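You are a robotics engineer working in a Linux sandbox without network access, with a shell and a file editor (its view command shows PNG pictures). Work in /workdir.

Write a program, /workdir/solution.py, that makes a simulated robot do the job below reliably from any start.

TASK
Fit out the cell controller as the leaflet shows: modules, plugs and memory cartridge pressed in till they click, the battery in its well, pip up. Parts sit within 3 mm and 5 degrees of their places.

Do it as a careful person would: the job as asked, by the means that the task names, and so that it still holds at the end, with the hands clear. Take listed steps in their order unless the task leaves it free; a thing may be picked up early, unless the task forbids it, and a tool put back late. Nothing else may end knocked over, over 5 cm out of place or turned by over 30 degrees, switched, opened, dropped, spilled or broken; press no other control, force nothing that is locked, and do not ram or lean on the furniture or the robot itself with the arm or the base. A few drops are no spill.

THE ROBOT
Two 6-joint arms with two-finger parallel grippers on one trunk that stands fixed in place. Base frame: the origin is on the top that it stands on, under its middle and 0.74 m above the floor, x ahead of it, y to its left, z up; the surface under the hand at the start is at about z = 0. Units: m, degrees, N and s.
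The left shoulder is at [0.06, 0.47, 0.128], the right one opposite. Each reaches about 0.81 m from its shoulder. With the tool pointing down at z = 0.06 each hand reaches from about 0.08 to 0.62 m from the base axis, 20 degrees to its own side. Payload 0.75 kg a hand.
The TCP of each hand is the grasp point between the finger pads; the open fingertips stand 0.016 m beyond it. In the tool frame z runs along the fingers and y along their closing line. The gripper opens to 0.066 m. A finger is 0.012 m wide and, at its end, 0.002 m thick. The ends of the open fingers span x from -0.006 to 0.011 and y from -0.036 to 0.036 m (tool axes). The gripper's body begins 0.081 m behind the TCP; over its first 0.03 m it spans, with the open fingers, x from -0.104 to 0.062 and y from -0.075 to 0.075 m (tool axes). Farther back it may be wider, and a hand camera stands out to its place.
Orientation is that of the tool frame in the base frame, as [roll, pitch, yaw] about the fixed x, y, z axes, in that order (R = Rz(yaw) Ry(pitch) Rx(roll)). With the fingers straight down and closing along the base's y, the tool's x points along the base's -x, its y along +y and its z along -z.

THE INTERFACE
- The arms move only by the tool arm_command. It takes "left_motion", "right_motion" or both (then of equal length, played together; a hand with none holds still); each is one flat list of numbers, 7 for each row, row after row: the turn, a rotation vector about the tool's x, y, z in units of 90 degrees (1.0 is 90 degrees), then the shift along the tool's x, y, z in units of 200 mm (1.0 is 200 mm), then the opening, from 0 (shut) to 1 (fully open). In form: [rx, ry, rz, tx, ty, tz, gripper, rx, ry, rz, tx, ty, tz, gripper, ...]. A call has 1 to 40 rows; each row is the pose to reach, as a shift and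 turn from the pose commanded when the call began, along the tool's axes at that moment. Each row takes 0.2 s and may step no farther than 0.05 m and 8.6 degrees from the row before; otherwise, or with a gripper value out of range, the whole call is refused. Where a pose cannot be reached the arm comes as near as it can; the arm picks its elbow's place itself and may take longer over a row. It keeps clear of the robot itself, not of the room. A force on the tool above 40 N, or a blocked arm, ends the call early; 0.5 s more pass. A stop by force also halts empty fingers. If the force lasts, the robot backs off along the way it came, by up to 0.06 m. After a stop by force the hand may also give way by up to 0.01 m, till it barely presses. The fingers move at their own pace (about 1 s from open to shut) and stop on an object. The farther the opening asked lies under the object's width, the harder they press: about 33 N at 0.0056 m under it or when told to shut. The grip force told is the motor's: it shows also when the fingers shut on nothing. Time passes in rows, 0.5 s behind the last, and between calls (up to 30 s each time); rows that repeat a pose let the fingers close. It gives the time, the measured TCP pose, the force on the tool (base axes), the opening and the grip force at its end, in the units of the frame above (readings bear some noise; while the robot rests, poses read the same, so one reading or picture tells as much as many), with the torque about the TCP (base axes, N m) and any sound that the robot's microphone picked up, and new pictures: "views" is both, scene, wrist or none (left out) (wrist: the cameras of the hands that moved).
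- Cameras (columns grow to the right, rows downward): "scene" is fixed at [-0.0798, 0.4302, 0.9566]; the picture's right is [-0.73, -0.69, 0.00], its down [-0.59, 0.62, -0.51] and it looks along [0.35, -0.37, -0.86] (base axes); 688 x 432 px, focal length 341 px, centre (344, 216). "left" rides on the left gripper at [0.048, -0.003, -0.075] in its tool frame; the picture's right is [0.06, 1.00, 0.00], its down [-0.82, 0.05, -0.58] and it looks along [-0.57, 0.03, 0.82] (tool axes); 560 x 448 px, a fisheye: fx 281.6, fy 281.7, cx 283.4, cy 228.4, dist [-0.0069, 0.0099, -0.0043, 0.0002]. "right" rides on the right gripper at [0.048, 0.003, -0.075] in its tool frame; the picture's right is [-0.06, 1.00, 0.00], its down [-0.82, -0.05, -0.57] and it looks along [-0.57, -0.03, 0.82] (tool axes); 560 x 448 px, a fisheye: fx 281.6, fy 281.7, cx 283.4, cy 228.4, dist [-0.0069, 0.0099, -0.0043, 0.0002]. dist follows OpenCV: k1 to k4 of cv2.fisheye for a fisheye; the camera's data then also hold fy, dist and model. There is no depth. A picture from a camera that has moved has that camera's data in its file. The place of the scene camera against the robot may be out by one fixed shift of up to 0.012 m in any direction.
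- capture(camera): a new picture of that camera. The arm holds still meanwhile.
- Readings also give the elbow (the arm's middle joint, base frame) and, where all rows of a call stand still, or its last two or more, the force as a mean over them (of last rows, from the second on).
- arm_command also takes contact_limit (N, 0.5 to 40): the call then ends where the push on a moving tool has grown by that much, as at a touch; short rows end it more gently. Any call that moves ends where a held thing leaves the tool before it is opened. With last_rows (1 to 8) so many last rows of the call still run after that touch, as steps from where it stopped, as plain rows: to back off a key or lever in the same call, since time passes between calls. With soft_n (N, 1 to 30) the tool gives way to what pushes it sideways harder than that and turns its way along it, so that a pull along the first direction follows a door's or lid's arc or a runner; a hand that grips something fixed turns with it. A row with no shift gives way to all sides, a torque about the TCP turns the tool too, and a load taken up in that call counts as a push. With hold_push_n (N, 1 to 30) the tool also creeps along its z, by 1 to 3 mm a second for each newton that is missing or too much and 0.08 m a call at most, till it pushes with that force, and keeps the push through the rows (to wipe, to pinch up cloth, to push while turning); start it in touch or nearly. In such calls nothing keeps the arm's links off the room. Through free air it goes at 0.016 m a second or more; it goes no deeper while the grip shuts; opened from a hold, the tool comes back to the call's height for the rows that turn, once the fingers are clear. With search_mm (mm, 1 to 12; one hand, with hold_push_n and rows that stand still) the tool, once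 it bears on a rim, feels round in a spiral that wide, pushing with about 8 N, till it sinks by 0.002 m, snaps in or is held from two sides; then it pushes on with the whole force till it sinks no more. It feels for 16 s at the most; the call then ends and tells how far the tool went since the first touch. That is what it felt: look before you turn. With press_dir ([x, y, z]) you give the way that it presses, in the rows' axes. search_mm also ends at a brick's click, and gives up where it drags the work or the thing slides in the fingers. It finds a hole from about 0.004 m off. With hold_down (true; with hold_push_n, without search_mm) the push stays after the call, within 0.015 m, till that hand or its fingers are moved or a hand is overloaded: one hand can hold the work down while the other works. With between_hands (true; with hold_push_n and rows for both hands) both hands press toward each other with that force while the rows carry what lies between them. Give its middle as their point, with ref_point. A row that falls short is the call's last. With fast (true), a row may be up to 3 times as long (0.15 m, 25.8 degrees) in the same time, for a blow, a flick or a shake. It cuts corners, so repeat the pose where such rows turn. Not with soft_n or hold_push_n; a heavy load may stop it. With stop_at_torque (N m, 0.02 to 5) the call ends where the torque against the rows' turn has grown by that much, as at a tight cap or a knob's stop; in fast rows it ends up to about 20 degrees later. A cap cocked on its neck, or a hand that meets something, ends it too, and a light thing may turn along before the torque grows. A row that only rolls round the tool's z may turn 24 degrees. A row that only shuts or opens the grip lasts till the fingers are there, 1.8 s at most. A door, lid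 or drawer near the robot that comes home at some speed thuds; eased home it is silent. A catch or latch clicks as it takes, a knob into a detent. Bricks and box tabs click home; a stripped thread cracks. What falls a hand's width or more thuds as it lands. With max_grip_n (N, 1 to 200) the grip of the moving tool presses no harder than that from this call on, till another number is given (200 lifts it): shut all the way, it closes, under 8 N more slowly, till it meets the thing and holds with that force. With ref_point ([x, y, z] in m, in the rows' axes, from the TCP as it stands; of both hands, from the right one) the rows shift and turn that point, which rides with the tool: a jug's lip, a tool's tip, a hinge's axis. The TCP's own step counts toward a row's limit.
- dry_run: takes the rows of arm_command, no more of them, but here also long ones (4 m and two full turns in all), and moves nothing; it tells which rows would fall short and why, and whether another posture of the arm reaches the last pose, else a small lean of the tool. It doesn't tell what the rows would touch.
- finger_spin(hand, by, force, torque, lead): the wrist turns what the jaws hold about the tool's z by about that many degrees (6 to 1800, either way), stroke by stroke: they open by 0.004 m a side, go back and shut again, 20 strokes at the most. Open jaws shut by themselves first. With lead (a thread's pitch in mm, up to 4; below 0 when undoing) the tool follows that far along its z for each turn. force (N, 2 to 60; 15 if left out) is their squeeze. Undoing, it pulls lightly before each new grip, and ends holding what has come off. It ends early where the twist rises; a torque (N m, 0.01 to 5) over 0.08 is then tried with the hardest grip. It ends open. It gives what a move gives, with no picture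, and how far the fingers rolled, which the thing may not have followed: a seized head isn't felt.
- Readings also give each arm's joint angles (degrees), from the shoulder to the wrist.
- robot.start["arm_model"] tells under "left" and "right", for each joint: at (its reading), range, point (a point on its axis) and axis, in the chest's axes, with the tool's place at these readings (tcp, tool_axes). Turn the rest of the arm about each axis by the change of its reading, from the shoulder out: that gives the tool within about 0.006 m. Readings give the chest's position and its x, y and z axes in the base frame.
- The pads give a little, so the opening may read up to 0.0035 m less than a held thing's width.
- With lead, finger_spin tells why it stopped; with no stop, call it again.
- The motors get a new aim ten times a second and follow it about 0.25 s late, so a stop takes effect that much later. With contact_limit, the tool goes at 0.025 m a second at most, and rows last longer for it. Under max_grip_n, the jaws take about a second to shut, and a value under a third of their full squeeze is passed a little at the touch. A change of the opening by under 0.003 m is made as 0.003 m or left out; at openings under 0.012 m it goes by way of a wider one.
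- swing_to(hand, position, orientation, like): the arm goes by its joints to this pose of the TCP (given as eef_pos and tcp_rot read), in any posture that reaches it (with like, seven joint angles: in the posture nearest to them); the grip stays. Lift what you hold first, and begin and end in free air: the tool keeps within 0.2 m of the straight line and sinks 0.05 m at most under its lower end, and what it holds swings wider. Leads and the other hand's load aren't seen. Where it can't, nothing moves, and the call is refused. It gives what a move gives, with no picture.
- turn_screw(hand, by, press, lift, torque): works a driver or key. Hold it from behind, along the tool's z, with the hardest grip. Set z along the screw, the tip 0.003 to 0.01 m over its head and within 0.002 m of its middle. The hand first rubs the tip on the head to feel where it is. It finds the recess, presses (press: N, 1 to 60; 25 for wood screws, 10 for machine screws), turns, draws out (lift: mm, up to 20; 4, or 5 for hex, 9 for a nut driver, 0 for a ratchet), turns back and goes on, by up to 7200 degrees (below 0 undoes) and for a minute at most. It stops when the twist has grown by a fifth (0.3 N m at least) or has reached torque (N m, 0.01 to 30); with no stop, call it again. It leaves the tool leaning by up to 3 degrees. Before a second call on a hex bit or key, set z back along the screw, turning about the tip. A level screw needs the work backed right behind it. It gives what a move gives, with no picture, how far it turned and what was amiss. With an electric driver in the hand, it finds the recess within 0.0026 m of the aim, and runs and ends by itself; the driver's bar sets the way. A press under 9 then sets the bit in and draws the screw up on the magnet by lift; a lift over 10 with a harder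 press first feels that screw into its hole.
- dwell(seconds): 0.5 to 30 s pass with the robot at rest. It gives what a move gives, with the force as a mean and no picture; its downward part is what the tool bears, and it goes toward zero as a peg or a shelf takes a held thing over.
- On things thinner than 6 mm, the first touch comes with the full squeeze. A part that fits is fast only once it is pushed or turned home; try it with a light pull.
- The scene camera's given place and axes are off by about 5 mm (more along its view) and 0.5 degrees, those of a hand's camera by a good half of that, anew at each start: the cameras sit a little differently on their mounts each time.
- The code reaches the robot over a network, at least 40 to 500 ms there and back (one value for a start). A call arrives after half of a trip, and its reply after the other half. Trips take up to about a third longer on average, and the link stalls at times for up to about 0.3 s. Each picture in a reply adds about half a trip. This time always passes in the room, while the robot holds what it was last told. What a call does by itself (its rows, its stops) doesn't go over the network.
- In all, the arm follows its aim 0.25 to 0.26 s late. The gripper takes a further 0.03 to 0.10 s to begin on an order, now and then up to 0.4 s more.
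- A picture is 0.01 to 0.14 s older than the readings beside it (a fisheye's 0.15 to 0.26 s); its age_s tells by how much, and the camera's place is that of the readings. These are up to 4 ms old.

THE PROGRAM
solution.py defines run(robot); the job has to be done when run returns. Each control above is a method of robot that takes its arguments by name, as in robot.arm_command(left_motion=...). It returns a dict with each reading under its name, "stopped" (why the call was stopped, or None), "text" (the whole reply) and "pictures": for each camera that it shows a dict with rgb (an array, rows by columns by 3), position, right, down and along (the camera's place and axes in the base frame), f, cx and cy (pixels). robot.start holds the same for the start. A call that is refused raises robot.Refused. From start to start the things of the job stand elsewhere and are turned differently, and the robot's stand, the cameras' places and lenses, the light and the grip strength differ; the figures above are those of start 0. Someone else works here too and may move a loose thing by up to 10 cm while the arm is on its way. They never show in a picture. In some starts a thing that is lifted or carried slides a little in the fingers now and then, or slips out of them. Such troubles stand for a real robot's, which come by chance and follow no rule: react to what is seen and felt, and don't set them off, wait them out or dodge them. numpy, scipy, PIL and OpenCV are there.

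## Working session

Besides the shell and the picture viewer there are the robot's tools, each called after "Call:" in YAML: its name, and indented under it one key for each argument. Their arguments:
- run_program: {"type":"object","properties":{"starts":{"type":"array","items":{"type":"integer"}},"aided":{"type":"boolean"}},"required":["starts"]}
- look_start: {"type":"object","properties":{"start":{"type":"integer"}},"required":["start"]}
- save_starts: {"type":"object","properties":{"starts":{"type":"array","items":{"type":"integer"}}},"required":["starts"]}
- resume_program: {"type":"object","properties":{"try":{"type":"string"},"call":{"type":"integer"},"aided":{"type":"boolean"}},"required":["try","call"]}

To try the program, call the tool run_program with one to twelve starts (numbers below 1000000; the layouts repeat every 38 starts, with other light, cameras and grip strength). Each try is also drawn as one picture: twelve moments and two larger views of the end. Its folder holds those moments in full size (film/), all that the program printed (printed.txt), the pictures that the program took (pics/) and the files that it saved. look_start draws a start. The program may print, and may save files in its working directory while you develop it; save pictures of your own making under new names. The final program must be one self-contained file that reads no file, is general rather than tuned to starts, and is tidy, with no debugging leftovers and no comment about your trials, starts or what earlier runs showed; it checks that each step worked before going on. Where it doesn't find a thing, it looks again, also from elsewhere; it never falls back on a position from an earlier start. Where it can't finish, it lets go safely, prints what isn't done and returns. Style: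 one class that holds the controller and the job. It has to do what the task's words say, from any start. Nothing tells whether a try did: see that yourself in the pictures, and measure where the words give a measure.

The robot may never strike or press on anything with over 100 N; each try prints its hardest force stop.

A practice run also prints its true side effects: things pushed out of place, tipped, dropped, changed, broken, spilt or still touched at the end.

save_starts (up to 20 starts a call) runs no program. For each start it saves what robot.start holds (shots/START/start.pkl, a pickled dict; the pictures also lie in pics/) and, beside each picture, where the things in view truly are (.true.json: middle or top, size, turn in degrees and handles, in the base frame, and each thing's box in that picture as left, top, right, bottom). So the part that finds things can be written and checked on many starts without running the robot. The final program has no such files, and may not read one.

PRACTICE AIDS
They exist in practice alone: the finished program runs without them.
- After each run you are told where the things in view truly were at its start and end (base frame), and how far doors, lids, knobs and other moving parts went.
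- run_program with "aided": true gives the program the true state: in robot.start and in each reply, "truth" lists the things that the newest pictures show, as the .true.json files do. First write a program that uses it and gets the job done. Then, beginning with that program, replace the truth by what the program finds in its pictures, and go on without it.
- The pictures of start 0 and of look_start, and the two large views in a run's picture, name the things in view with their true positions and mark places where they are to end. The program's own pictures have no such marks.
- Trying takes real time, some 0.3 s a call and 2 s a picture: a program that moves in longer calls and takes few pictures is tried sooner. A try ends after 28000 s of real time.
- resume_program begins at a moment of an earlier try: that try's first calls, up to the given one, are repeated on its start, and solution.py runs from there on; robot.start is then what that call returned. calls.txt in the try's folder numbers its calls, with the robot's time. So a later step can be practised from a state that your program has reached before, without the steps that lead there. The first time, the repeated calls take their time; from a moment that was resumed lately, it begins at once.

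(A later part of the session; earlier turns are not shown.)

View /workdir/tmp/m.png

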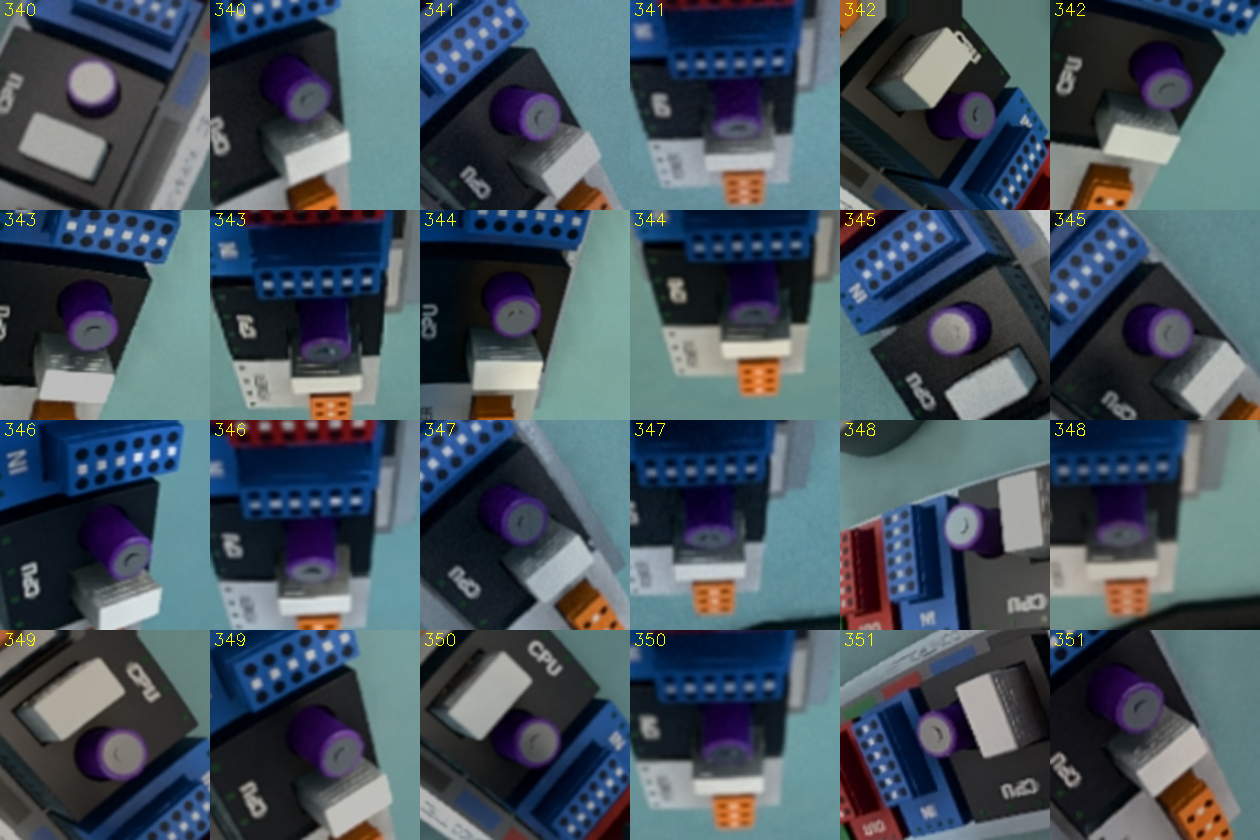

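Call:
run_program:
  starts: [352,353,354,355,356,357,358,359,360,361,362,363]

```text
start 352: the program ran to its end; ended at 1187 s after 574 calls; force stops 0; side effects: none; picture: runs/053_start352/film.png
truly, at the start (base frame, m): backup battery middle [0.457, 0.371, 0.013], turned -71.0 degrees; power module middle [0.242, 0.514, 0.022], turned -160.0 degrees; processor module middle [0.188, 0.176, 0.022], turned 169.0 degrees; input module middle [0.161, 0.308, 0.013], turned -139.0 degrees; output module middle [0.329, -0.153, 0.013], turned -154.0 degrees; analogue module middle [0.213, -0.397, 0.013], turned -19.0 degrees; safety module middle [0.163, 0.007, 0.013], turned 132.0 degrees; blue terminal plug middle [0.24, -0.128, 0.007], turned 111.0 degrees; red terminal plug middle [0.423, 0.179, 0.007], turned 30.0 degrees; green terminal plug middle [0.485, -0.243, 0.007], turned 26.0 degrees; yellow terminal plug middle [0.26, -0.27, 0.007], turned -66.0 degrees; orange supply plug middle [0.199, 0.096, 0.007], turned -12.0 degrees; memory cartridge middle [0.358, 0.238, 0.006], turned -66.0 degrees; leaflet middle [0.61, 0.072, 0.133], turned -85.0 degrees
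truly, at the end (base frame, m): backup battery middle [0.288, 0.107, 0.075], turned -71.0 degrees; power module middle [0.295, 0.167, 0.041], turned -90.0 degrees; processor module middle [0.295, 0.118, 0.041], turned -90.0 degrees; input module middle [0.295, 0.078, 0.041], turned -90.0 degrees; output module middle [0.295, 0.046, 0.041], turned -90.0 degrees; analogue module middle [0.295, 0.016, 0.041], turned -90.0 degrees; safety module middle [0.295, -0.015, 0.041], turned -90.0 degrees; blue terminal plug middle [0.289, 0.078, 0.072], turned -90.0 degrees; red terminal plug middle [0.289, 0.046, 0.072], turned -90.0 degrees; green terminal plug middle [0.289, 0.016, 0.072], turned -90.0 degrees; yellow terminal plug middle [0.289, -0.015, 0.072], turned -90.0 degrees; orange supply plug middle [0.287, 0.167, 0.072], turned -90.0 degrees; memory cartridge middle [0.288, 0.127, 0.075], turned -90.0 degrees
All parts are fitted.

start 353: the program ran to its end; ended at 1796 s after 745 calls; force stops 0; side effects: none; picture: runs/053_start353/film.png
truly, at the start (base frame, m): backup battery middle [0.333, 0.131, 0.013], turned -150.0 degrees; power module middle [0.3, 0.208, 0.022], turned -79.0 degrees; processor module middle [0.409, -0.002, 0.022], turned -12.0 degrees; input module middle [0.13, 0.052, 0.013], turned -92.0 degrees; output module middle [0.414, -0.257, 0.013], turned 9.0 degrees; analogue module middle [0.081, -0.239, 0.013], turned -15.0 degrees; safety module middle [0.182, -0.079, 0.013], turned -34.0 degrees; blue terminal plug middle [0.241, -0.324, 0.007], turned -123.0 degrees; red terminal plug middle [0.29, -0.368, 0.007], turned 177.0 degrees; green terminal plug middle [0.205, -0.167, 0.007], turned 36.0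 degrees; yellow terminal plug middle [0.338, -0.301, 0.007], turned 36.0 degrees; orange supply plug middle [0.449, 0.262, 0.007], turned -134.0 degrees; memory cartridge middle [0.426, -0.106, 0.006], turned 19.0 degrees; leaflet middle [0.611, -0.131, 0.133], turned -103.0 degrees
truly, at the end (base frame, m): backup battery middle [0.288, -0.042, 0.075], turned -169.0 degrees; power module middle [0.295, 0.017, 0.041], turned -90.0 degrees; processor module middle [0.295, -0.032, 0.041], turned -90.0 degrees; input module middle [0.295, -0.073, 0.041], turned -90.0 degrees; output module middle [0.295, -0.103, 0.041], turned -90.0 degrees; analogue module middle [0.295, -0.135, 0.041], turned -90.0 degrees; safety module middle [0.295, -0.166, 0.041], turned -90.0 degrees; blue terminal plug middle [0.289, -0.073, 0.072], turned -90.0 degrees; red terminal plug middle [0.289, -0.104, 0.072], turned -90.0 degrees; green terminal plug middle [0.289, -0.135, 0.072], turned -90.0 degrees; yellow terminal plug middle [0.289, -0.166, 0.072], turned -90.0 degrees; orange supply plug middle [0.287, 0.017, 0.072], turned -90.0 degrees; memory cartridge middle [0.288, -0.022, 0.075], turned -90.0 degrees
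A step with the processor module has not worked: something is in the way.
A step with the processor module has not worked: stopped in row 6 (left hand): the held thing left the tool; the commanded pose is now the measured one.
A step with the processor module has not worked: stopped in row 5 (right hand): the held thing left the tool; the commanded pose is now the measured one.
A step with the input module has not worked: stopped in row 6 (right hand): the held thing left the tool; the commanded pose is now the measured one.
A step with the analogue module has not worked: something has been moved.
All parts are fitted.

start 354: the program ran to its end; ended at 1351 s after 644 calls; force stops 0; side effects: none; picture: runs/053_start354/film.png
truly, at the start (base frame, m): backup battery middle [0.407, 0.358, 0.013], turned -41.0 degrees; power module middle [0.376, 0.076, 0.022], turned 144.0 degrees; processor module middle [0.169, 0.278, 0.022], turned -17.0 degrees; input module middle [0.382, 0.229, 0.013], turned 102.0 degrees; output module middle [0.221, -0.254, 0.013], turned -85.0 degrees; analogue module middle [0.508, -0.254, 0.013], turned 69.0 degrees; safety module middle [0.138, -0.082, 0.013], turned -99.0 degrees; blue terminal plug middle [0.117, 0.013, 0.007], turned -27.0 degrees; red terminal plug middle [0.022, -0.34, 0.007], turned 30.0 degrees; green terminal plug middle [0.357, -0.012, 0.007], turned -103.0 degrees; yellow terminal plug middle [0.112, -0.225, 0.007], turned -6.0 degrees; orange supply plug middle [0.263, 0.221, 0.007], turned -29.0 degrees; memory cartridge middle [0.133, 0.096, 0.006], turned -58.0 degrees; leaflet middle [0.548, 0.052, 0.133], turned -88.0 degrees
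truly, at the end (base frame, m): backup battery middle [0.238, 0.056, 0.075], turned -41.0 degrees; power module middle [0.245, 0.116, 0.041], turned -90.0 degrees; processor module middle [0.245, 0.067, 0.041], turned -90.0 degrees; input module middle [0.245, 0.027, 0.041], turned -90.0 degrees; output module middle [0.245, -0.004, 0.041], turned -90.0 degrees; analogue module middle [0.245, -0.035, 0.041], turned -90.0 degrees; safety module middle [0.245, -0.066, 0.041], turned -90.0 degrees; blue terminal plug middle [0.239, 0.027, 0.072], turned -91.0 degrees; red terminal plug middle [0.239, -0.004, 0.072], turned -90.0 degrees; green terminal plug middle [0.239, -0.035, 0.072], turned -90.0 degrees; yellow terminal plug middle [0.239, -0.066, 0.072], turned -90.0 degrees; orange supply plug middle [0.237, 0.116, 0.072], turned -89.0 degrees; memory cartridge middle [0.238, 0.077, 0.076], turned -90.0 degrees
All parts are fitted.

start 355: the program ran to its end; ended at 1339 s after 619 calls; force stops 0; side effects: none; picture: runs/053_start355/film.png
truly, at the start (base frame, m): backup battery middle [0.455, 0.341, 0.013], turned -31.0 degrees; power module middle [0.073, 0.278, 0.022], turned -58.0 degrees; processor module middle [0.162, 0.092, 0.022], turned -78.0 degrees; input module middle [0.392, 0.407, 0.013], turned -81.0 degrees; output module middle [0.264, -0.257, 0.013], turned -102.0 degrees; analogue module middle [0.4, -0.327, 0.013], turned 141.0 degrees; safety module middle [0.275, -0.165, 0.013], turned -113.0 degrees; blue terminal plug middle [0.124, -0.057, 0.007], turned -129.0 degrees; red terminal plug middle [0.218, -0.328, 0.007], turned -118.0 degrees; green terminal plug middle [0.239, -0.384, 0.007], turned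 -1.0 degrees; yellow terminal plug middle [0.378, 0.015, 0.007], turned 17.0 degrees; orange supply plug middle [0.41, 0.079, 0.007], turned 134.0 degrees; memory cartridge middle [0.414, 0.317, 0.006], turned 92.0 degrees; leaflet middle [0.596, -0.086, 0.133], turned -95.0 degrees
truly, at the end (base frame, m): backup battery middle [0.288, 0.057, 0.075], turned -92.0 degrees; power module middle [0.295, 0.117, 0.041], turned -90.0 degrees; processor module middle [0.295, 0.068, 0.041], turned -90.0 degrees; input module middle [0.295, 0.028, 0.041], turned -90.0 degrees; output module middle [0.295, -0.004, 0.041], turned -90.0 degrees; analogue module middle [0.295, -0.034, 0.041], turned -90.0 degrees; safety module middle [0.295, -0.065, 0.041], turned -90.0 degrees; blue terminal plug middle [0.289, 0.028, 0.072], turned -90.0 degrees; red terminal plug middle [0.289, -0.004, 0.072], turned -90.0 degrees; green terminal plug middle [0.289, -0.034, 0.072], turned -90.0 degrees; yellow terminal plug middle [0.289, -0.065, 0.072], turned -90.0 degrees; orange supply plug middle [0.287, 0.117, 0.072], turned -90.0 degrees; memory cartridge middle [0.288, 0.078, 0.075], turned -90.0 degrees
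All parts are fitted.

start 356: the program ran to its end; ended at 1433 s after 591 calls; force stops 0; side effects: none; picture: runs/053_start356/film.png
truly, at the start (base frame, m): backup battery middle [0.077, 0.278, 0.013], turned -123.0 degrees; power module middle [0.321, 0.26, 0.022], turned 99.0 degrees; processor module middle [0.312, 0.35, 0.022], turned 48.0 degrees; input module middle [0.521, 0.283, 0.013], turned 106.0 degrees; output module middle [0.449, -0.276, 0.013], turned 151.0 degrees; analogue module middle [0.391, -0.014, 0.013], turned 33.0 degrees; safety module middle [0.302, -0.369, 0.013], turned 164.0 degrees; blue terminal plug middle [0.426, -0.348, 0.007], turned -67.0 degrees; red terminal plug middle [0.386, 0.088, 0.007], turned 105.0 degrees; green terminal plug middle [0.287, -0.168, 0.007], turned -114.0 degrees; yellow terminal plug middle [0.142, -0.155, 0.007], turned 166.0 degrees; orange supply plug middle [0.407, 0.406, 0.007], turned -154.0 degrees; memory cartridge middle [0.221, 0.308, 0.006], turned 82.0 degrees; leaflet middle [0.569, 0.008, 0.133], turned -82.0 degrees
truly, at the end (base frame, m): backup battery middle [0.288, 0.057, 0.075], turned -130.0 degrees; power module middle [0.295, 0.117, 0.041], turned -90.0 degrees; processor module middle [0.295, 0.068, 0.041], turned -90.0 degrees; input module middle [0.295, 0.027, 0.041], turned -90.0 degrees; output module middle [0.295, -0.003, 0.041], turned -90.0 degrees; analogue module middle [0.295, -0.034, 0.041], turned -90.0 degrees; safety module middle [0.295, -0.065, 0.041], turned -90.0 degrees; blue terminal plug middle [0.289, 0.027, 0.072], turned -90.0 degrees; red terminal plug middle [0.289, -0.003, 0.072], turned -90.0 degrees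; green terminal plug middle [0.289, -0.034, 0.072], turned -90.0 degrees; yellow terminal plug middle [0.289, -0.065, 0.072], turned -90.0 degrees; orange supply plug middle [0.287, 0.117, 0.072], turned -90.0 degrees; memory cartridge middle [0.288, 0.077, 0.075], turned -90.0 degrees
All parts are fitted.

start 357: the program ran to its end; ended at 1298 s after 647 calls; force stops 0; side effects: none; picture: runs/053_start357/film.png
truly, at the start (base frame, m): backup battery middle [0.219, 0.321, 0.013], turned -116.0 degrees; power module middle [0.388, 0.367, 0.022], turned 161.0 degrees; processor module middle [0.178, 0.082, 0.022], turned -12.0 degrees; input module middle [0.44, 0.185, 0.013], turned -16.0 degrees; output module middle [0.306, -0.498, 0.013], turned -134.0 degrees; analogue module middle [0.364, -0.387, 0.013], turned -104.0 degrees; safety module middle [0.399, -0.205, 0.013], turned 32.0 degrees; blue terminal plug middle [0.172, -0.38, 0.007], turned -66.0 degrees; red terminal plug middle [0.163, -0.213, 0.007], turned -4.0 degrees; green terminal plug middle [0.271, -0.392, 0.007], turned -112.0 degrees; yellow terminal plug middle [0.445, -0.34, 0.007], turned -134.0 degrees; orange supply plug middle [0.333, 0.124, 0.007], turned 177.0 degrees; memory cartridge middle [0.417, 0.089, 0.006], turned 172.0 degrees; leaflet middle [0.616, -0.113, 0.133], turned -101.0 degrees
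truly, at the end (base frame, m): backup battery middle [0.288, -0.042, 0.075], turned -119.0 degrees; power module middle [0.295, 0.016, 0.041], turned -90.0 degrees; processor module middle [0.295, -0.033, 0.041], turned -90.0 degrees; input module middle [0.295, -0.073, 0.041], turned -90.0 degrees; output module middle [0.295, -0.104, 0.041], turned -90.0 degrees; analogue module middle [0.295, -0.135, 0.041], turned -90.0 degrees; safety module middle [0.295, -0.166, 0.041], turned -90.0 degrees; blue terminal plug middle [0.289, -0.072, 0.072], turned -90.0 degrees; red terminal plug middle [0.289, -0.104, 0.072], turned -90.0 degrees; green terminal plug middle [0.289, -0.135, 0.072], turned -90.0 degrees; yellow terminal plug middle [0.289, -0.166, 0.072], turned -90.0 degrees; orange supply plug middle [0.287, 0.016, 0.072], turned -90.0 degrees; memory cartridge middle [0.288, -0.023, 0.075], turned -90.0 degrees
A step with the backup battery has not worked: something has been moved.
A step with the backup battery has not worked: it does not lie as it did.
All parts are fitted.

start 358: the program ran to its end; ended at 1217 s after 610 calls; force stops 0; side effects: none; picture: runs/053_start358/film.png
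truly, at the start (base frame, m): backup battery middle [0.091, 0.058, 0.013], turned 157.0 degrees; power module middle [0.162, 0.211, 0.022], turned 164.0 degrees; processor module middle [0.293, 0.256, 0.022], turned -147.0 degrees; input module middle [0.409, 0.198, 0.013], turned -141.0 degrees; output module middle [0.107, -0.18, 0.013], turned 171.0 degrees; analogue module middle [0.331, -0.107, 0.013], turned -98.0 degrees; safety module middle [0.361, -0.236, 0.013], turned 89.0 degrees; blue terminal plug middle [0.29, -0.208, 0.007], turned -104.0 degrees; red terminal plug middle [0.171, -0.393, 0.007], turned -116.0 degrees; green terminal plug middle [0.249, -0.322, 0.007], turned 166.0 degrees; yellow terminal plug middle [0.153, -0.104, 0.007], turned -180.0 degrees; orange supply plug middle [0.39, 0.019, 0.007], turned -102.0 degrees; memory cartridge middle [0.1, 0.282, 0.006], turned 105.0 degrees; leaflet middle [0.553, -0.022, 0.133], turned -91.0 degrees
truly, at the end (base frame, m): backup battery middle [0.238, 0.007, 0.075], turned 67.0 degrees; power module middle [0.245, 0.066, 0.041], turned -90.0 degrees; processor module middle [0.245, 0.017, 0.041], turned -90.0 degrees; input module middle [0.245, -0.023, 0.041], turned -90.0 degrees; output module middle [0.245, -0.054, 0.041], turned -90.0 degrees; analogue module middle [0.245, -0.085, 0.041], turned -90.0 degrees; safety module middle [0.245, -0.116, 0.041], turned -90.0 degrees; blue terminal plug middle [0.239, -0.023, 0.072], turned -90.0 degrees; red terminal plug middle [0.239, -0.054, 0.072], turned -90.0 degrees; green terminal plug middle [0.239, -0.085, 0.072], turned -90.0 degrees; yellow terminal plug middle [0.239, -0.116, 0.072], turned -90.0 degrees; orange supply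 plug middle [0.237, 0.066, 0.072], turned -90.0 degrees; memory cartridge middle [0.238, 0.027, 0.075], turned -90.0 degrees
Looking round has not worked: the arm has fallen short.
A step with the analogue module has not worked: something has been moved.
All parts are fitted.

start 359: the program ran to its end; ended at 1298 s after 556 calls; force stops 0; side effects: none; picture: runs/053_start359/film.png
truly, at the start (base frame, m): backup battery middle [0.16, 0.34, 0.013], turned -32.0 degrees; power module middle [0.342, 0.233, 0.022], turned 178.0 degrees; processor module middle [0.423, 0.315, 0.022], turned 179.0 degrees; input module middle [0.346, 0.473, 0.013], turned -88.0 degrees; output module middle [0.344, -0.348, 0.013], turned 163.0 degrees; analogue module middle [0.236, -0.297, 0.013], turned -36.0 degrees; safety module middle [0.113, -0.229, 0.013], turned -67.0 degrees; blue terminal plug middle [0.342, -0.455, 0.007], turned -140.0 degrees; red terminal plug middle [0.383, 0.045, 0.007], turned 51.0 degrees; green terminal plug middle [0.338, -0.027, 0.007], turned 31.0 degrees; yellow terminal plug middle [0.128, -0.136, 0.007], turned 61.0 degrees; orange supply plug middle [0.332, 0.333, 0.007], turned -53.0 degrees; memory cartridge middle [0.265, 0.281, 0.006], turned 35.0 degrees; leaflet middle [0.535, -0.046, 0.133], turned -95.0 degrees
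truly, at the end (base frame, m): backup battery middle [0.238, 0.057, 0.075], turned -57.0 degrees; power module middle [0.245, 0.117, 0.041], turned -90.0 degrees; processor module middle [0.245, 0.067, 0.041], turned -90.0 degrees; input module middle [0.245, 0.027, 0.041], turned -90.0 degrees; output module middle [0.245, -0.004, 0.041], turned -90.0 degrees; analogue module middle [0.245, -0.035, 0.041], turned -90.0 degrees; safety module middle [0.245, -0.066, 0.041], turned -90.0 degrees; blue terminal plug middle [0.239, 0.027, 0.072], turned -90.0 degrees; red terminal plug middle [0.239, -0.004, 0.072], turned -90.0 degrees; green terminal plug middle [0.239, -0.035, 0.072], turned -90.0 degrees; yellow terminal plug middle [0.239, -0.066, 0.072], turned -90.0 degrees; orange supply plug middle [0.237, 0.117, 0.072], turned -90.0 degrees; memory cartridge middle [0.238, 0.077, 0.075], turned -91.0 degrees
All parts are fitted.

start 360: the program ran to its end; ended at 1325 s after 605 calls; force stops 0; side effects: none; picture: runs/053_start360/film.png
truly, at the start (base frame, m): backup battery middle [0.179, -0.066, 0.013], turned -7.0 degrees; power module middle [0.382, 0.254, 0.022], turned 29.0 degrees; processor module middle [0.391, 0.11, 0.022], turned -135.0 degrees; input module middle [0.266, 0.277, 0.013], turned -158.0 degrees; output module middle [0.059, -0.276, 0.013], turned 73.0 degrees; analogue module middle [0.14, -0.157, 0.013], turned -172.0 degrees; safety module middle [0.384, -0.159, 0.013], turned -172.0 degrees; blue terminal plug middle [0.418, -0.24, 0.007], turned 96.0 degrees; red terminal plug middle [0.384, -0.291, 0.007], turned -115.0 degrees; green terminal plug middle [0.299, -0.311, 0.007], turned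 -114.0 degrees; yellow terminal plug middle [0.195, 0.122, 0.007], turned -8.0 degrees; orange supply plug middle [0.307, 0.349, 0.007], turned -25.0 degrees; memory cartridge middle [0.15, 0.35, 0.006], turned -153.0 degrees; leaflet middle [0.62, 0.036, 0.133], turned -101.0 degrees
truly, at the end (base frame, m): backup battery middle [0.288, 0.058, 0.075], turned 2.0 degrees; power module middle [0.295, 0.117, 0.041], turned -90.0 degrees; processor module middle [0.295, 0.068, 0.041], turned -90.0 degrees; input module middle [0.295, 0.027, 0.041], turned -90.0 degrees; output module middle [0.295, -0.003, 0.041], turned -90.0 degrees; analogue module middle [0.295, -0.034, 0.041], turned -90.0 degrees; safety module middle [0.295, -0.065, 0.041], turned -90.0 degrees; blue terminal plug middle [0.289, 0.027, 0.072], turned -90.0 degrees; red terminal plug middle [0.289, -0.003, 0.072], turned -90.0 degrees; green terminal plug middle [0.289, -0.034, 0.072], turned -90.0 degrees; yellow terminal plug middle [0.289, -0.065, 0.072], turned -90.0 degrees; orange supply plug middle [0.287, 0.117, 0.072], turned -90.0 degrees; memory cartridge middle [0.288, 0.077, 0.075], turned -90.0 degrees
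A step with the analogue module has not worked: something has been moved.
All parts are fitted.

start 361: the program ran to its end; ended at 1534 s after 638 calls; force stops 0; side effects: none; picture: runs/053_start361/film.png
truly, at the start (base frame, m): backup battery middle [0.319, 0.338, 0.013], turned -5.0 degrees; power module middle [0.404, 0.053, 0.022], turned 117.0 degrees; processor module middle [0.116, 0.217, 0.022], turned 160.0 degrees; input module middle [0.455, 0.378, 0.013], turned 11.0 degrees; output module middle [0.1, -0.068, 0.013], turned -87.0 degrees; analogue module middle [0.497, -0.326, 0.013], turned 153.0 degrees; safety module middle [0.374, -0.125, 0.013], turned 92.0 degrees; blue terminal plug middle [0.276, -0.249, 0.007], turned 113.0 degrees; red terminal plug middle [0.179, 0.045, 0.007], turned 122.0 degrees; green terminal plug middle [0.443, -0.086, 0.007], turned 145.0 degrees; yellow terminal plug middle [0.177, -0.133, 0.007], turned -33.0 degrees; orange supply plug middle [0.403, 0.214, 0.007], turned 48.0 degrees; memory cartridge middle [0.204, 0.234, 0.006], turned -32.0 degrees; leaflet middle [0.603, 0.104, 0.133], turned -93.0 degrees
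truly, at the end (base frame, m): backup battery middle [0.288, 0.058, 0.075], turned 4.0 degrees; power module middle [0.295, 0.117, 0.041], turned -90.0 degrees; processor module middle [0.295, 0.068, 0.041], turned -90.0 degrees; input module middle [0.295, 0.028, 0.041], turned -90.0 degrees; output module middle [0.295, -0.003, 0.041], turned -90.0 degrees; analogue module middle [0.295, -0.034, 0.041], turned -90.0 degrees; safety module middle [0.295, -0.065, 0.041], turned -90.0 degrees; blue terminal plug middle [0.289, 0.028, 0.072], turned -90.0 degrees; red terminal plug middle [0.289, -0.004, 0.072], turned -90.0 degrees; green terminal plug middle [0.289, -0.034, 0.072], turned -90.0 degrees; yellow terminal plug middle [0.289, -0.065, 0.072], turned -90.0 degrees; orange supply plug middle [0.287, 0.117, 0.072], turned -90.0 degrees; memory cartridge middle [0.288, 0.078, 0.075], turned -90.0 degrees
A step with the analogue module has not worked: stopped in row 6 (right hand): the held thing left the tool; the commanded pose is now the measured one.
A step with the analogue module has not worked: it faces the other way.
All parts are fitted.

start 362: the program ran to its end; ended at 1782 s after 773 calls; force stops 2, the hardest at 40 N; side effects: none; picture: runs/053_start362/film.png
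truly, at the start (base frame, m): backup battery middle [0.198, 0.065, 0.013], turned -21.0 degrees; power module middle [0.376, 0.19, 0.022], turned 164.0 degrees; processor module middle [0.43, -0.025, 0.022], turned 159.0 degrees; input module middle [0.206, 0.144, 0.013], turned 30.0 degrees; output module middle [0.558, -0.316, 0.013], turned 137.0 degrees; analogue module middle [0.379, -0.361, 0.013], turned 173.0 degrees; safety module middle [0.399, -0.159, 0.013], turned 13.0 degrees; blue terminal plug middle [0.164, -0.323, 0.007], turned 6.0 degrees; red terminal plug middle [0.212, -0.265, 0.007], turned 127.0 degrees; green terminal plug middle [0.175, -0.025, 0.007], turned -143.0 degrees; yellow terminal plug middle [0.456, -0.453, 0.007], turned 79.0 degrees; orange supply plug middle [0.223, 0.275, 0.007], turned -63.0 degrees; memory cartridge middle [0.288, 0.228, 0.006], turned -10.0 degrees; leaflet middle [0.605, -0.013, 0.133], turned -96.0 degrees
truly, at the end (base frame, m): backup battery middle [0.288, -0.042, 0.075], turned -82.0 degrees; power module middle [0.295, 0.017, 0.041], turned -90.0 degrees; processor module middle [0.295, -0.032, 0.041], turned -90.0 degrees; input module middle [0.295, -0.072, 0.041], turned -90.0 degrees; output module middle [0.295, -0.103, 0.041], turned -90.0 degrees; analogue module middle [0.295, -0.134, 0.041], turned -90.0 degrees; safety module middle [0.295, -0.165, 0.041], turned -90.0 degrees; blue terminal plug middle [0.289, -0.072, 0.072], turned -90.0 degrees; red terminal plug middle [0.289, -0.103, 0.072], turned -89.0 degrees; green terminal plug middle [0.289, -0.134, 0.072], turned -90.0 degrees; yellow terminal plug middle [0.289, -0.166, 0.072], turned -90.0 degrees; orange supply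 plug middle [0.287, 0.017, 0.072], turned -90.0 degrees; memory cartridge middle [0.288, -0.022, 0.075], turned -90.0 degrees
A step with the output module has not worked: stopped in row 6 (right hand): the held thing left the tool; the commanded pose is now the measured one.
A step with the output module has not worked: it faces the other way.
A step with the analogue module has not worked: the grip has missed.
A step with the backup battery has not worked: it does not go in.
All parts are fitted.

start 363: the program ran to its end; ended at 1464 s after 639 calls; force stops 0; side effects: none; picture: runs/053_start363/film.png
truly, at the start (base frame, m): backup battery middle [0.079, 0.045, 0.013], turned 137.0 degrees; power module middle [0.141, 0.207, 0.022], turned -81.0 degrees; processor module middle [0.072, 0.326, 0.022], turned -85.0 degrees; input module middle [0.282, 0.246, 0.013], turned -29.0 degrees; output module middle [0.286, -0.246, 0.013], turned -19.0 degrees; analogue module middle [0.438, -0.419, 0.013], turned -113.0 degrees; safety module middle [0.366, 0.006, 0.013], turned 63.0 degrees; blue terminal plug middle [0.348, -0.111, 0.007], turned 44.0 degrees; red terminal plug middle [0.148, 0.008, 0.007], turned 13.0 degrees; green terminal plug middle [0.183, -0.243, 0.007], turned -12.0 degrees; yellow terminal plug middle [0.154, -0.301, 0.007], turned 62.0 degrees; orange supply plug middle [0.394, 0.09, 0.007], turned 138.0 degrees; memory cartridge middle [0.156, 0.351, 0.006], turned 98.0 degrees; leaflet middle [0.568, 0.022, 0.133], turned -80.0 degrees
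truly, at the end (base frame, m): backup battery middle [0.238, 0.008, 0.075], turned 9.0 degrees; power module middle [0.245, 0.066, 0.041], turned -90.0 degrees; processor module middle [0.245, 0.017, 0.041], turned -90.0 degrees; input module middle [0.245, -0.023, 0.041], turned -90.0 degrees; output module middle [0.245, -0.054, 0.041], turned -90.0 degrees; analogue module middle [0.245, -0.085, 0.041], turned -90.0 degrees; safety module middle [0.245, -0.116, 0.041], turned -90.0 degrees; blue terminal plug middle [0.239, -0.023, 0.072], turned -90.0 degrees; red terminal plug middle [0.239, -0.054, 0.072], turned -90.0 degrees; green terminal plug middle [0.239, -0.085, 0.072], turned -90.0 degrees; yellow terminal plug middle [0.239, -0.116, 0.072], turned -90.0 degrees; orange supply plug middle [0.237, 0.066, 0.072], turned -90.0 degrees; memory cartridge middle [0.238, 0.027, 0.075], turned -90.0 degrees
All parts are fitted.
```

```bash
cd /workdir && cmp solution.py tmp/final_v3.py && cmp solution.py runs/053_start363/solution.py && echo same && python3 dev/bat_end.py 053 352,.288,.107 353,.288,-.042 354,.238,.056 355,.288,.057 356,.288,.057 357,.288,-.042 358,.238,.007 359,.238,.057 360,.288,.058 361,.288,.058 362,.288,-.042 363,.238,.008; for k in "left the tool" "slipped out" "has slid" "grip has missed" "does not go in" "fallen short" "in the way" "been moved"; do echo "$k: $(cat runs/05[23]_start*/printed.txt | grep -c "$k") times in $(grep -l "$k" runs/05[23]_start*/printed.txt | wc -l) tries"; done
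```

```text
same
left the tool: 7 times in 5 tries
slipped out: 0 times in 0 tries
has slid: 3 times in 2 tries
grip has missed: 3 times in 3 tries
does not go in: 2 times in 2 tries
fallen short: 2 times in 2 tries
in the way: 1 times in 1 tries
been moved: 6 times in 6 tries
```

View /workdir/tmp/m.png

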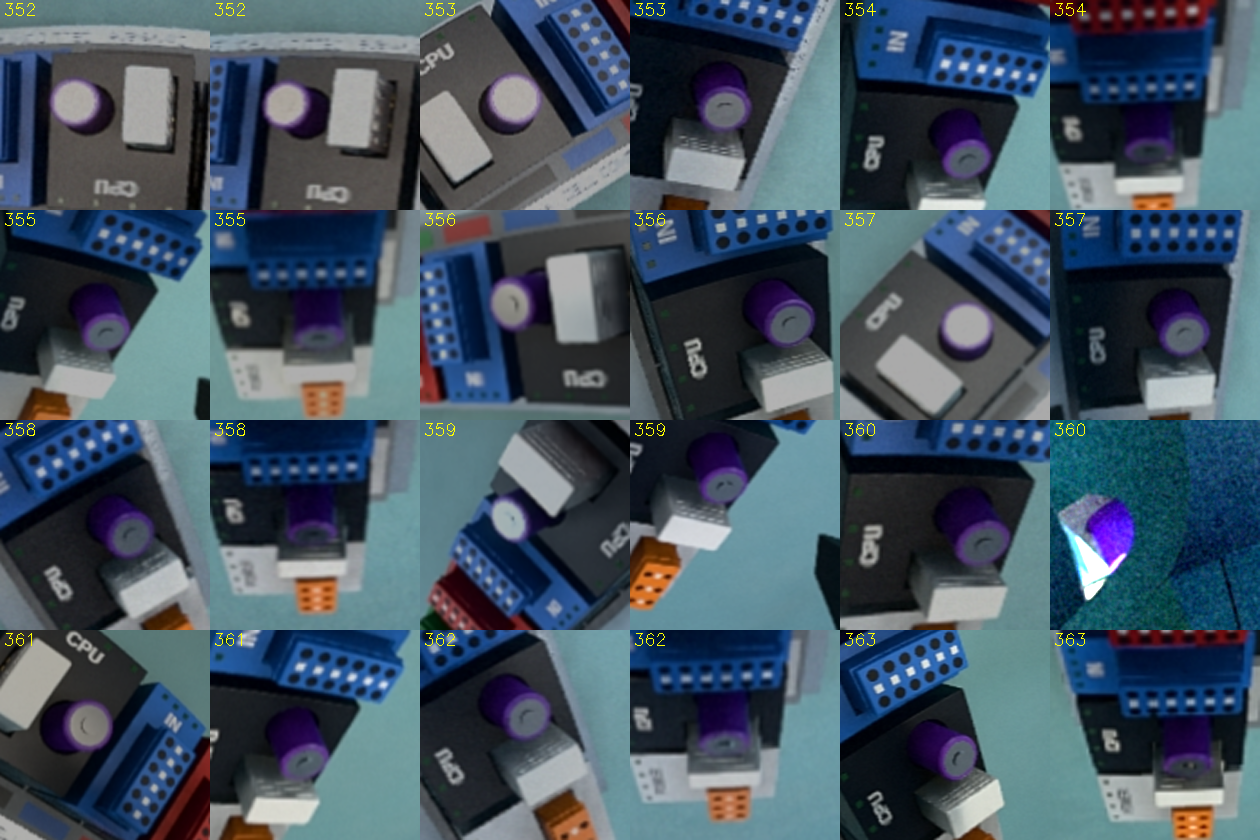

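Call:
run_program:
  starts: [364,365,366,367,368,369,370]

```text
start 364: the program ran to its end; ended at 1437 s after 642 calls; force stops 0; side effects: none; picture: runs/054_start364/film.png
truly, at the start (base frame, m): backup battery middle [0.22, 0.25, 0.013], turned -176.0 degrees; power module middle [0.417, 0.236, 0.022], turned 16.0 degrees; processor module middle [0.039, 0.184, 0.022], turned 170.0 degrees; input module middle [0.252, 0.308, 0.013], turned 25.0 degrees; output module middle [0.281, -0.434, 0.013], turned 111.0 degrees; analogue module middle [0.331, -0.092, 0.013], turned -166.0 degrees; safety module middle [0.274, -0.304, 0.013], turned 44.0 degrees; blue terminal plug middle [0.162, -0.228, 0.007], turned 101.0 degrees; red terminal plug middle [0.316, 0.018, 0.007], turned 77.0 degrees; green terminal plug middle [0.23, -0.237, 0.007], turned 106.0 degrees; yellow terminal plug middle [0.27, -0.19, 0.007], turned 63.0 degrees; orange supply plug middle [0.1, 0.264, 0.007], turned -78.0 degrees; memory cartridge middle [0.08, -0.06, 0.006], turned -100.0 degrees; leaflet middle [0.514, -0.087, 0.133], turned -86.0 degrees
truly, at the end (base frame, m): backup battery middle [0.188, 0.008, 0.075], turned -175.0 degrees; power module middle [0.195, 0.067, 0.041], turned -90.0 degrees; processor module middle [0.195, 0.018, 0.041], turned -90.0 degrees; input module middle [0.195, -0.022, 0.041], turned -90.0 degrees; output module middle [0.195, -0.053, 0.041], turned -90.0 degrees; analogue module middle [0.195, -0.084, 0.041], turned -90.0 degrees; safety module middle [0.195, -0.115, 0.041], turned -90.0 degrees; blue terminal plug middle [0.189, -0.022, 0.072], turned -90.0 degrees; red terminal plug middle [0.189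, -0.053, 0.072], turned -90.0 degrees; green terminal plug middle [0.189, -0.085, 0.072], turned -90.0 degrees; yellow terminal plug middle [0.189, -0.116, 0.072], turned -90.0 degrees; orange supply plug middle [0.187, 0.067, 0.072], turned -90.0 degrees; memory cartridge middle [0.188, 0.027, 0.075], turned -90.0 degrees
A step with the analogue module has not worked: stopped in row 6 (right hand): the held thing left the tool; the commanded pose is now the measured one.
All parts are fitted.

start 365: the program ran to its end; ended at 1190 s after 605 calls; force stops 0; side effects: none; picture: runs/054_start365/film.png
truly, at the start (base frame, m): backup battery middle [0.266, 0.309, 0.013], turned 78.0 degrees; power module middle [0.445, 0.142, 0.022], turned 48.0 degrees; processor module middle [0.435, 0.305, 0.022], turned -9.0 degrees; input module middle [0.342, 0.251, 0.013], turned -102.0 degrees; output module middle [0.41, -0.121, 0.013], turned 82.0 degrees; analogue module middle [0.47, -0.29, 0.013], turned -11.0 degrees; safety module middle [0.408, 0.02, 0.013], turned 106.0 degrees; blue terminal plug middle [0.362, -0.051, 0.007], turned -31.0 degrees; red terminal plug middle [0.181, -0.35, 0.007], turned -162.0 degrees; green terminal plug middle [0.194, -0.18, 0.007], turned -78.0 degrees; yellow terminal plug middle [0.398, -0.201, 0.007], turned 140.0 degrees; orange supply plug middle [0.196, 0.142, 0.007], turned 166.0 degrees; memory cartridge middle [0.123, 0.146, 0.006], turned 36.0 degrees; leaflet middle [0.61, 0.118, 0.133], turned -89.0 degrees
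truly, at the end (base frame, m): backup battery middle [0.288, 0.058, 0.075], turned 78.0 degrees; power module middle [0.295, 0.117, 0.041], turned -90.0 degrees; processor module middle [0.295, 0.068, 0.041], turned -90.0 degrees; input module middle [0.295, 0.028, 0.041], turned -90.0 degrees; output module middle [0.295, -0.003, 0.041], turned -90.0 degrees; analogue module middle [0.295, -0.034, 0.041], turned -90.0 degrees; safety module middle [0.295, -0.065, 0.041], turned -90.0 degrees; blue terminal plug middle [0.289, 0.028, 0.072], turned -90.0 degrees; red terminal plug middle [0.289, -0.003, 0.072], turned -90.0 degrees; green terminal plug middle [0.289, -0.034, 0.072], turned -90.0 degrees; yellow terminal plug middle [0.289, -0.065, 0.072], turned -90.0 degrees; orange supply plug middle [0.287, 0.117, 0.072], turned -90.0 degrees; memory cartridge middle [0.288, 0.078, 0.075], turned -90.0 degrees
All parts are fitted.

start 366: the program ran to its end; ended at 1575 s after 751 calls; force stops 1, the hardest at 41 N; side effects: none; picture: runs/054_start366/film.png
truly, at the start (base frame, m): backup battery middle [0.352, 0.371, 0.013], turned -69.0 degrees; power module middle [0.212, 0.548, 0.022], turned 47.0 degrees; processor module middle [0.354, 0.481, 0.022], turned 174.0 degrees; input module middle [0.143, 0.336, 0.013], turned 12.0 degrees; output module middle [0.3, -0.02, 0.013], turned 100.0 degrees; analogue module middle [0.02, -0.108, 0.013], turned 47.0 degrees; safety module middle [0.329, -0.128, 0.013], turned 49.0 degrees; blue terminal plug middle [0.066, -0.267, 0.007], turned -8.0 degrees; red terminal plug middle [0.331, 0.057, 0.007], turned 63.0 degrees; green terminal plug middle [0.144, -0.143, 0.007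], turned 42.0 degrees; yellow terminal plug middle [0.134, -0.275, 0.007], turned 37.0 degrees; orange supply plug middle [0.288, 0.258, 0.007], turned 65.0 degrees; memory cartridge middle [0.047, 0.161, 0.006], turned 50.0 degrees; leaflet middle [0.484, 0.181, 0.133], turned -92.0 degrees
truly, at the end (base frame, m): backup battery middle [0.188, 0.107, 0.075], turned -13.0 degrees; power module middle [0.195, 0.166, 0.041], turned -90.0 degrees; processor module middle [0.195, 0.117, 0.041], turned -90.0 degrees; input module middle [0.195, 0.077, 0.041], turned -90.0 degrees; output module middle [0.195, 0.046, 0.041], turned -90.0 degrees; analogue module middle [0.195, 0.015, 0.041], turned -90.0 degrees; safety module middle [0.195, -0.016, 0.041], turned -90.0 degrees; blue terminal plug middle [0.189, 0.078, 0.072], turned -90.0 degrees; red terminal plug middle [0.189, 0.046, 0.072], turned -90.0 degrees; green terminal plug middle [0.189, 0.015, 0.073], turned -90.0 degrees; yellow terminal plug middle [0.189, -0.016, 0.073], turned -90.0 degrees; orange supply plug middle [0.187, 0.167, 0.072], turned -90.0 degrees; memory cartridge middle [0.188, 0.127, 0.075], turned -90.0 degrees; leaflet middle [0.484, 0.181, 0.133], turned -92.0 degrees
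A step with the power module has not worked: stopped in row 6 (left hand): the held thing left the tool; the commanded pose is now the measured one.
A step with the output module has not worked: it has slid in the fingers.
A step with the output module has not worked: it has slipped out.
A step with the output module has not worked: it faces the other way.
All parts are fitted.

start 367: the program ran to its end; ended at 1675 s after 705 calls; force stops 0; side effects: none; picture: runs/054_start367/film.png
truly, at the start (base frame, m): backup battery middle [0.388, 0.098, 0.013], turned -77.0 degrees; power module middle [0.236, 0.186, 0.022], turned -13.0 degrees; processor module middle [0.328, 0.115, 0.022], turned -167.0 degrees; input module middle [0.411, 0.202, 0.013], turned 34.0 degrees; output module middle [0.206, -0.358, 0.013], turned -129.0 degrees; analogue module middle [0.326, -0.374, 0.013], turned -4.0 degrees; safety module middle [0.191, -0.264, 0.013], turned -48.0 degrees; blue terminal plug middle [0.431, 0.02, 0.007], turned -43.0 degrees; red terminal plug middle [0.327, -0.31, 0.007], turned 176.0 degrees; green terminal plug middle [0.437, -0.178, 0.007], turned -14.0 degrees; yellow terminal plug middle [0.437, -0.474, 0.007], turned -4.0 degrees; orange supply plug middle [0.393, -0.036, 0.007], turned -65.0 degrees; memory cartridge middle [0.496, 0.296, 0.006], turned 92.0 degrees; leaflet middle [0.593, -0.016, 0.133], turned -92.0 degrees
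truly, at the end (base frame, m): backup battery middle [0.288, -0.041, 0.075], turned -59.0 degrees; power module middle [0.295, 0.017, 0.041], turned -90.0 degrees; processor module middle [0.295, -0.032, 0.042], turned -90.0 degrees; input module middle [0.295, -0.072, 0.041], turned -90.0 degrees; output module middle [0.295, -0.103, 0.041], turned -90.0 degrees; analogue module middle [0.295, -0.134, 0.041], turned -90.0 degrees; safety module middle [0.295, -0.165, 0.041], turned -90.0 degrees; blue terminal plug middle [0.289, -0.072, 0.072], turned -90.0 degrees; red terminal plug middle [0.289, -0.104, 0.072], turned -90.0 degrees; green terminal plug middle [0.289, -0.134, 0.072], turned -90.0 degrees; yellow terminal plug middle [0.289, -0.166, 0.072], turned -90.0 degrees; orange supply plug middle [0.286, 0.017, 0.072], turned -90.0 degrees; memory cartridge middle [0.288, -0.021, 0.075], turned -90.0 degrees
A step with the backup battery has not worked: it has not gone home.
All parts are fitted.

start 368: the program ran to its end; ended at 1520 s after 616 calls; force stops 0; side effects: none; picture: runs/054_start368/film.png
truly, at the start (base frame, m): backup battery middle [0.4, 0.418, 0.013], turned 100.0 degrees; power module middle [0.325, 0.478, 0.022], turned -123.0 degrees; processor module middle [0.439, 0.269, 0.022], turned 16.0 degrees; input module middle [0.201, 0.359, 0.013], turned 10.0 degrees; output module middle [0.443, -0.403, 0.013], turned 86.0 degrees; analogue module middle [0.278, -0.248, 0.013], turned -12.0 degrees; safety module middle [0.132, -0.324, 0.013], turned -72.0 degrees; blue terminal plug middle [0.234, -0.341, 0.007], turned 147.0 degrees; red terminal plug middle [0.431, -0.323, 0.007], turned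 97.0 degrees; green terminal plug middle [0.331, -0.398, 0.007], turned 109.0 degrees; yellow terminal plug middle [0.384, -0.147, 0.007], turned 21.0 degrees; orange supply plug middle [0.34, 0.252, 0.007], turned -18.0 degrees; memory cartridge middle [0.39, -0.067, 0.006], turned 180.0 degrees; leaflet middle [0.62, -0.004, 0.133], turned -83.0 degrees
truly, at the end (base frame, m): backup battery middle [0.288, 0.057, 0.075], turned 100.0 degrees; power module middle [0.295, 0.116, 0.041], turned -90.0 degrees; processor module middle [0.295, 0.067, 0.041], turned -90.0 degrees; input module middle [0.295, 0.028, 0.041], turned -90.0 degrees; output module middle [0.295, -0.004, 0.041], turned -90.0 degrees; analogue module middle [0.295, -0.035, 0.041], turned -90.0 degrees; safety module middle [0.295, -0.066, 0.041], turned -90.0 degrees; blue terminal plug middle [0.289, 0.028, 0.072], turned -90.0 degrees; red terminal plug middle [0.289, -0.004, 0.072], turned -90.0 degrees; green terminal plug middle [0.289, -0.035, 0.072], turned -90.0 degrees; yellow terminal plug middle [0.289, -0.066, 0.072], turned -90.0 degrees; orange supply plug middle [0.287, 0.116, 0.072], turned -90.0 degrees; memory cartridge middle [0.288, 0.077, 0.075], turned -90.0 degrees
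A step with the processor module has not worked: something has been moved.
All parts are fitted.

start 369: the program ran to its end; ended at 1596 s after 742 calls; force stops 0; side effects: none; picture: runs/054_start369/film.png
truly, at the start (base frame, m): backup battery middle [0.25, 0.165, 0.013], turned 47.0 degrees; power module middle [0.395, -0.201, 0.022], turned -177.0 degrees; processor module middle [0.121, 0.207, 0.022], turned -40.0 degrees; input module middle [0.456, 0.062, 0.013], turned 14.0 degrees; output module middle [0.261, -0.347, 0.013], turned 129.0 degrees; analogue module middle [0.511, -0.421, 0.013], turned -155.0 degrees; safety module middle [0.457, -0.066, 0.013], turned 111.0 degrees; blue terminal plug middle [0.331, -0.508, 0.007], turned -37.0 degrees; red terminal plug middle [0.326, -0.449, 0.007], turned -45.0 degrees; green terminal plug middle [0.159, -0.261, 0.007], turned 57.0 degrees; yellow terminal plug middle [0.509, -0.316, 0.007], turned 64.0 degrees; orange supply plug middle [0.411, -0.129, 0.007], turned 168.0 degrees; memory cartridge middle [0.467, 0.239, 0.006], turned 60.0 degrees; leaflet middle [0.618, -0.034, 0.133], turned -92.0 degrees
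truly, at the end (base frame, m): backup battery middle [0.288, -0.042, 0.075], turned 60.0 degrees; power module middle [0.295, 0.017, 0.041], turned -90.0 degrees; processor module middle [0.295, -0.032, 0.041], turned -90.0 degrees; input module middle [0.295, -0.072, 0.041], turned -90.0 degrees; output module middle [0.295, -0.104, 0.041], turned -90.0 degrees; analogue module middle [0.295, -0.134, 0.041], turned -90.0 degrees; safety module middle [0.295, -0.166, 0.041], turned -90.0 degrees; blue terminal plug middle [0.289, -0.072, 0.072], turned -90.0 degrees; red terminal plug middle [0.289, -0.104, 0.072], turned -90.0 degrees; green terminal plug middle [0.289, -0.135, 0.072], turned -90.0 degrees; yellow terminal plug middle [0.289, -0.166, 0.072], turned -90.0 degrees; orange supply plug middle [0.287, 0.017, 0.072], turned -90.0 degrees; memory cartridge middle [0.288, -0.022, 0.075], turned -90.0 degrees
A step with the power module has not worked: it has slid in the fingers.
A step with the processor module has not worked: there is no clear way.
A step with the processor module has not worked: there is no clear way.
A step with the input module has not worked: stopped in row 4 (right hand): the held thing left the tool; the commanded pose is now the measured one.
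A step with the input module has not worked: it faces the other way.
All parts are fitted.

start 370: the program ran to its end; ended at 1565 s after 716 calls; force stops 0; side effects: none; picture: runs/054_start370/film.png
truly, at the start (base frame, m): backup battery middle [0.349, 0.099, 0.013], turned 83.0 degrees; power module middle [0.127, 0.055, 0.022], turned 117.0 degrees; processor module middle [0.379, 0.292, 0.022], turned -110.0 degrees; input module middle [0.249, 0.34, 0.013], turned 172.0 degrees; output module middle [0.363, -0.032, 0.013], turned -100.0 degrees; analogue module middle [0.144, -0.326, 0.013], turned 125.0 degrees; safety module middle [0.192, -0.238, 0.013], turned 5.0 degrees; blue terminal plug middle [0.025, -0.114, 0.007], turned -156.0 degrees; red terminal plug middle [0.375, -0.147, 0.007], turned 53.0 degrees; green terminal plug middle [0.326, -0.309, 0.007], turned 174.0 degrees; yellow terminal plug middle [0.397, -0.323, 0.007], turned 46.0 degrees; orange supply plug middle [0.307, 0.164, 0.007], turned -59.0 degrees; memory cartridge middle [0.119, 0.16, 0.006], turned 133.0 degrees; leaflet middle [0.562, -0.031, 0.133], turned -96.0 degrees
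truly, at the end (base frame, m): backup battery middle [0.238, 0.007, 0.075], turned 83.0 degrees; power module middle [0.245, 0.066, 0.041], turned -90.0 degrees; processor module middle [0.245, 0.018, 0.041], turned -90.0 degrees; input module middle [0.245, -0.023, 0.041], turned -90.0 degrees; output module middle [0.245, -0.054, 0.041], turned -90.0 degrees; analogue module middle [0.245, -0.085, 0.041], turned -90.0 degrees; safety module middle [0.245, -0.116, 0.041], turned -90.0 degrees; blue terminal plug middle [0.239, -0.023, 0.073], turned -90.0 degrees; red terminal plug middle [0.239, -0.054, 0.072], turned -90.0 degrees; green terminal plug middle [0.239, -0.085, 0.072], turned -90.0 degrees; yellow terminal plug middle [0.239, -0.116, 0.072], turned -90.0 degrees; orange supply plug middle [0.237, 0.066, 0.072], turned -89.0 degrees; memory cartridge middle [0.238, 0.028, 0.075], turned -90.0 degrees
A step with the processor module has not worked: stopped in row 4 (left hand): the held thing left the tool; the commanded pose is now the measured one.
All parts are fitted.
```

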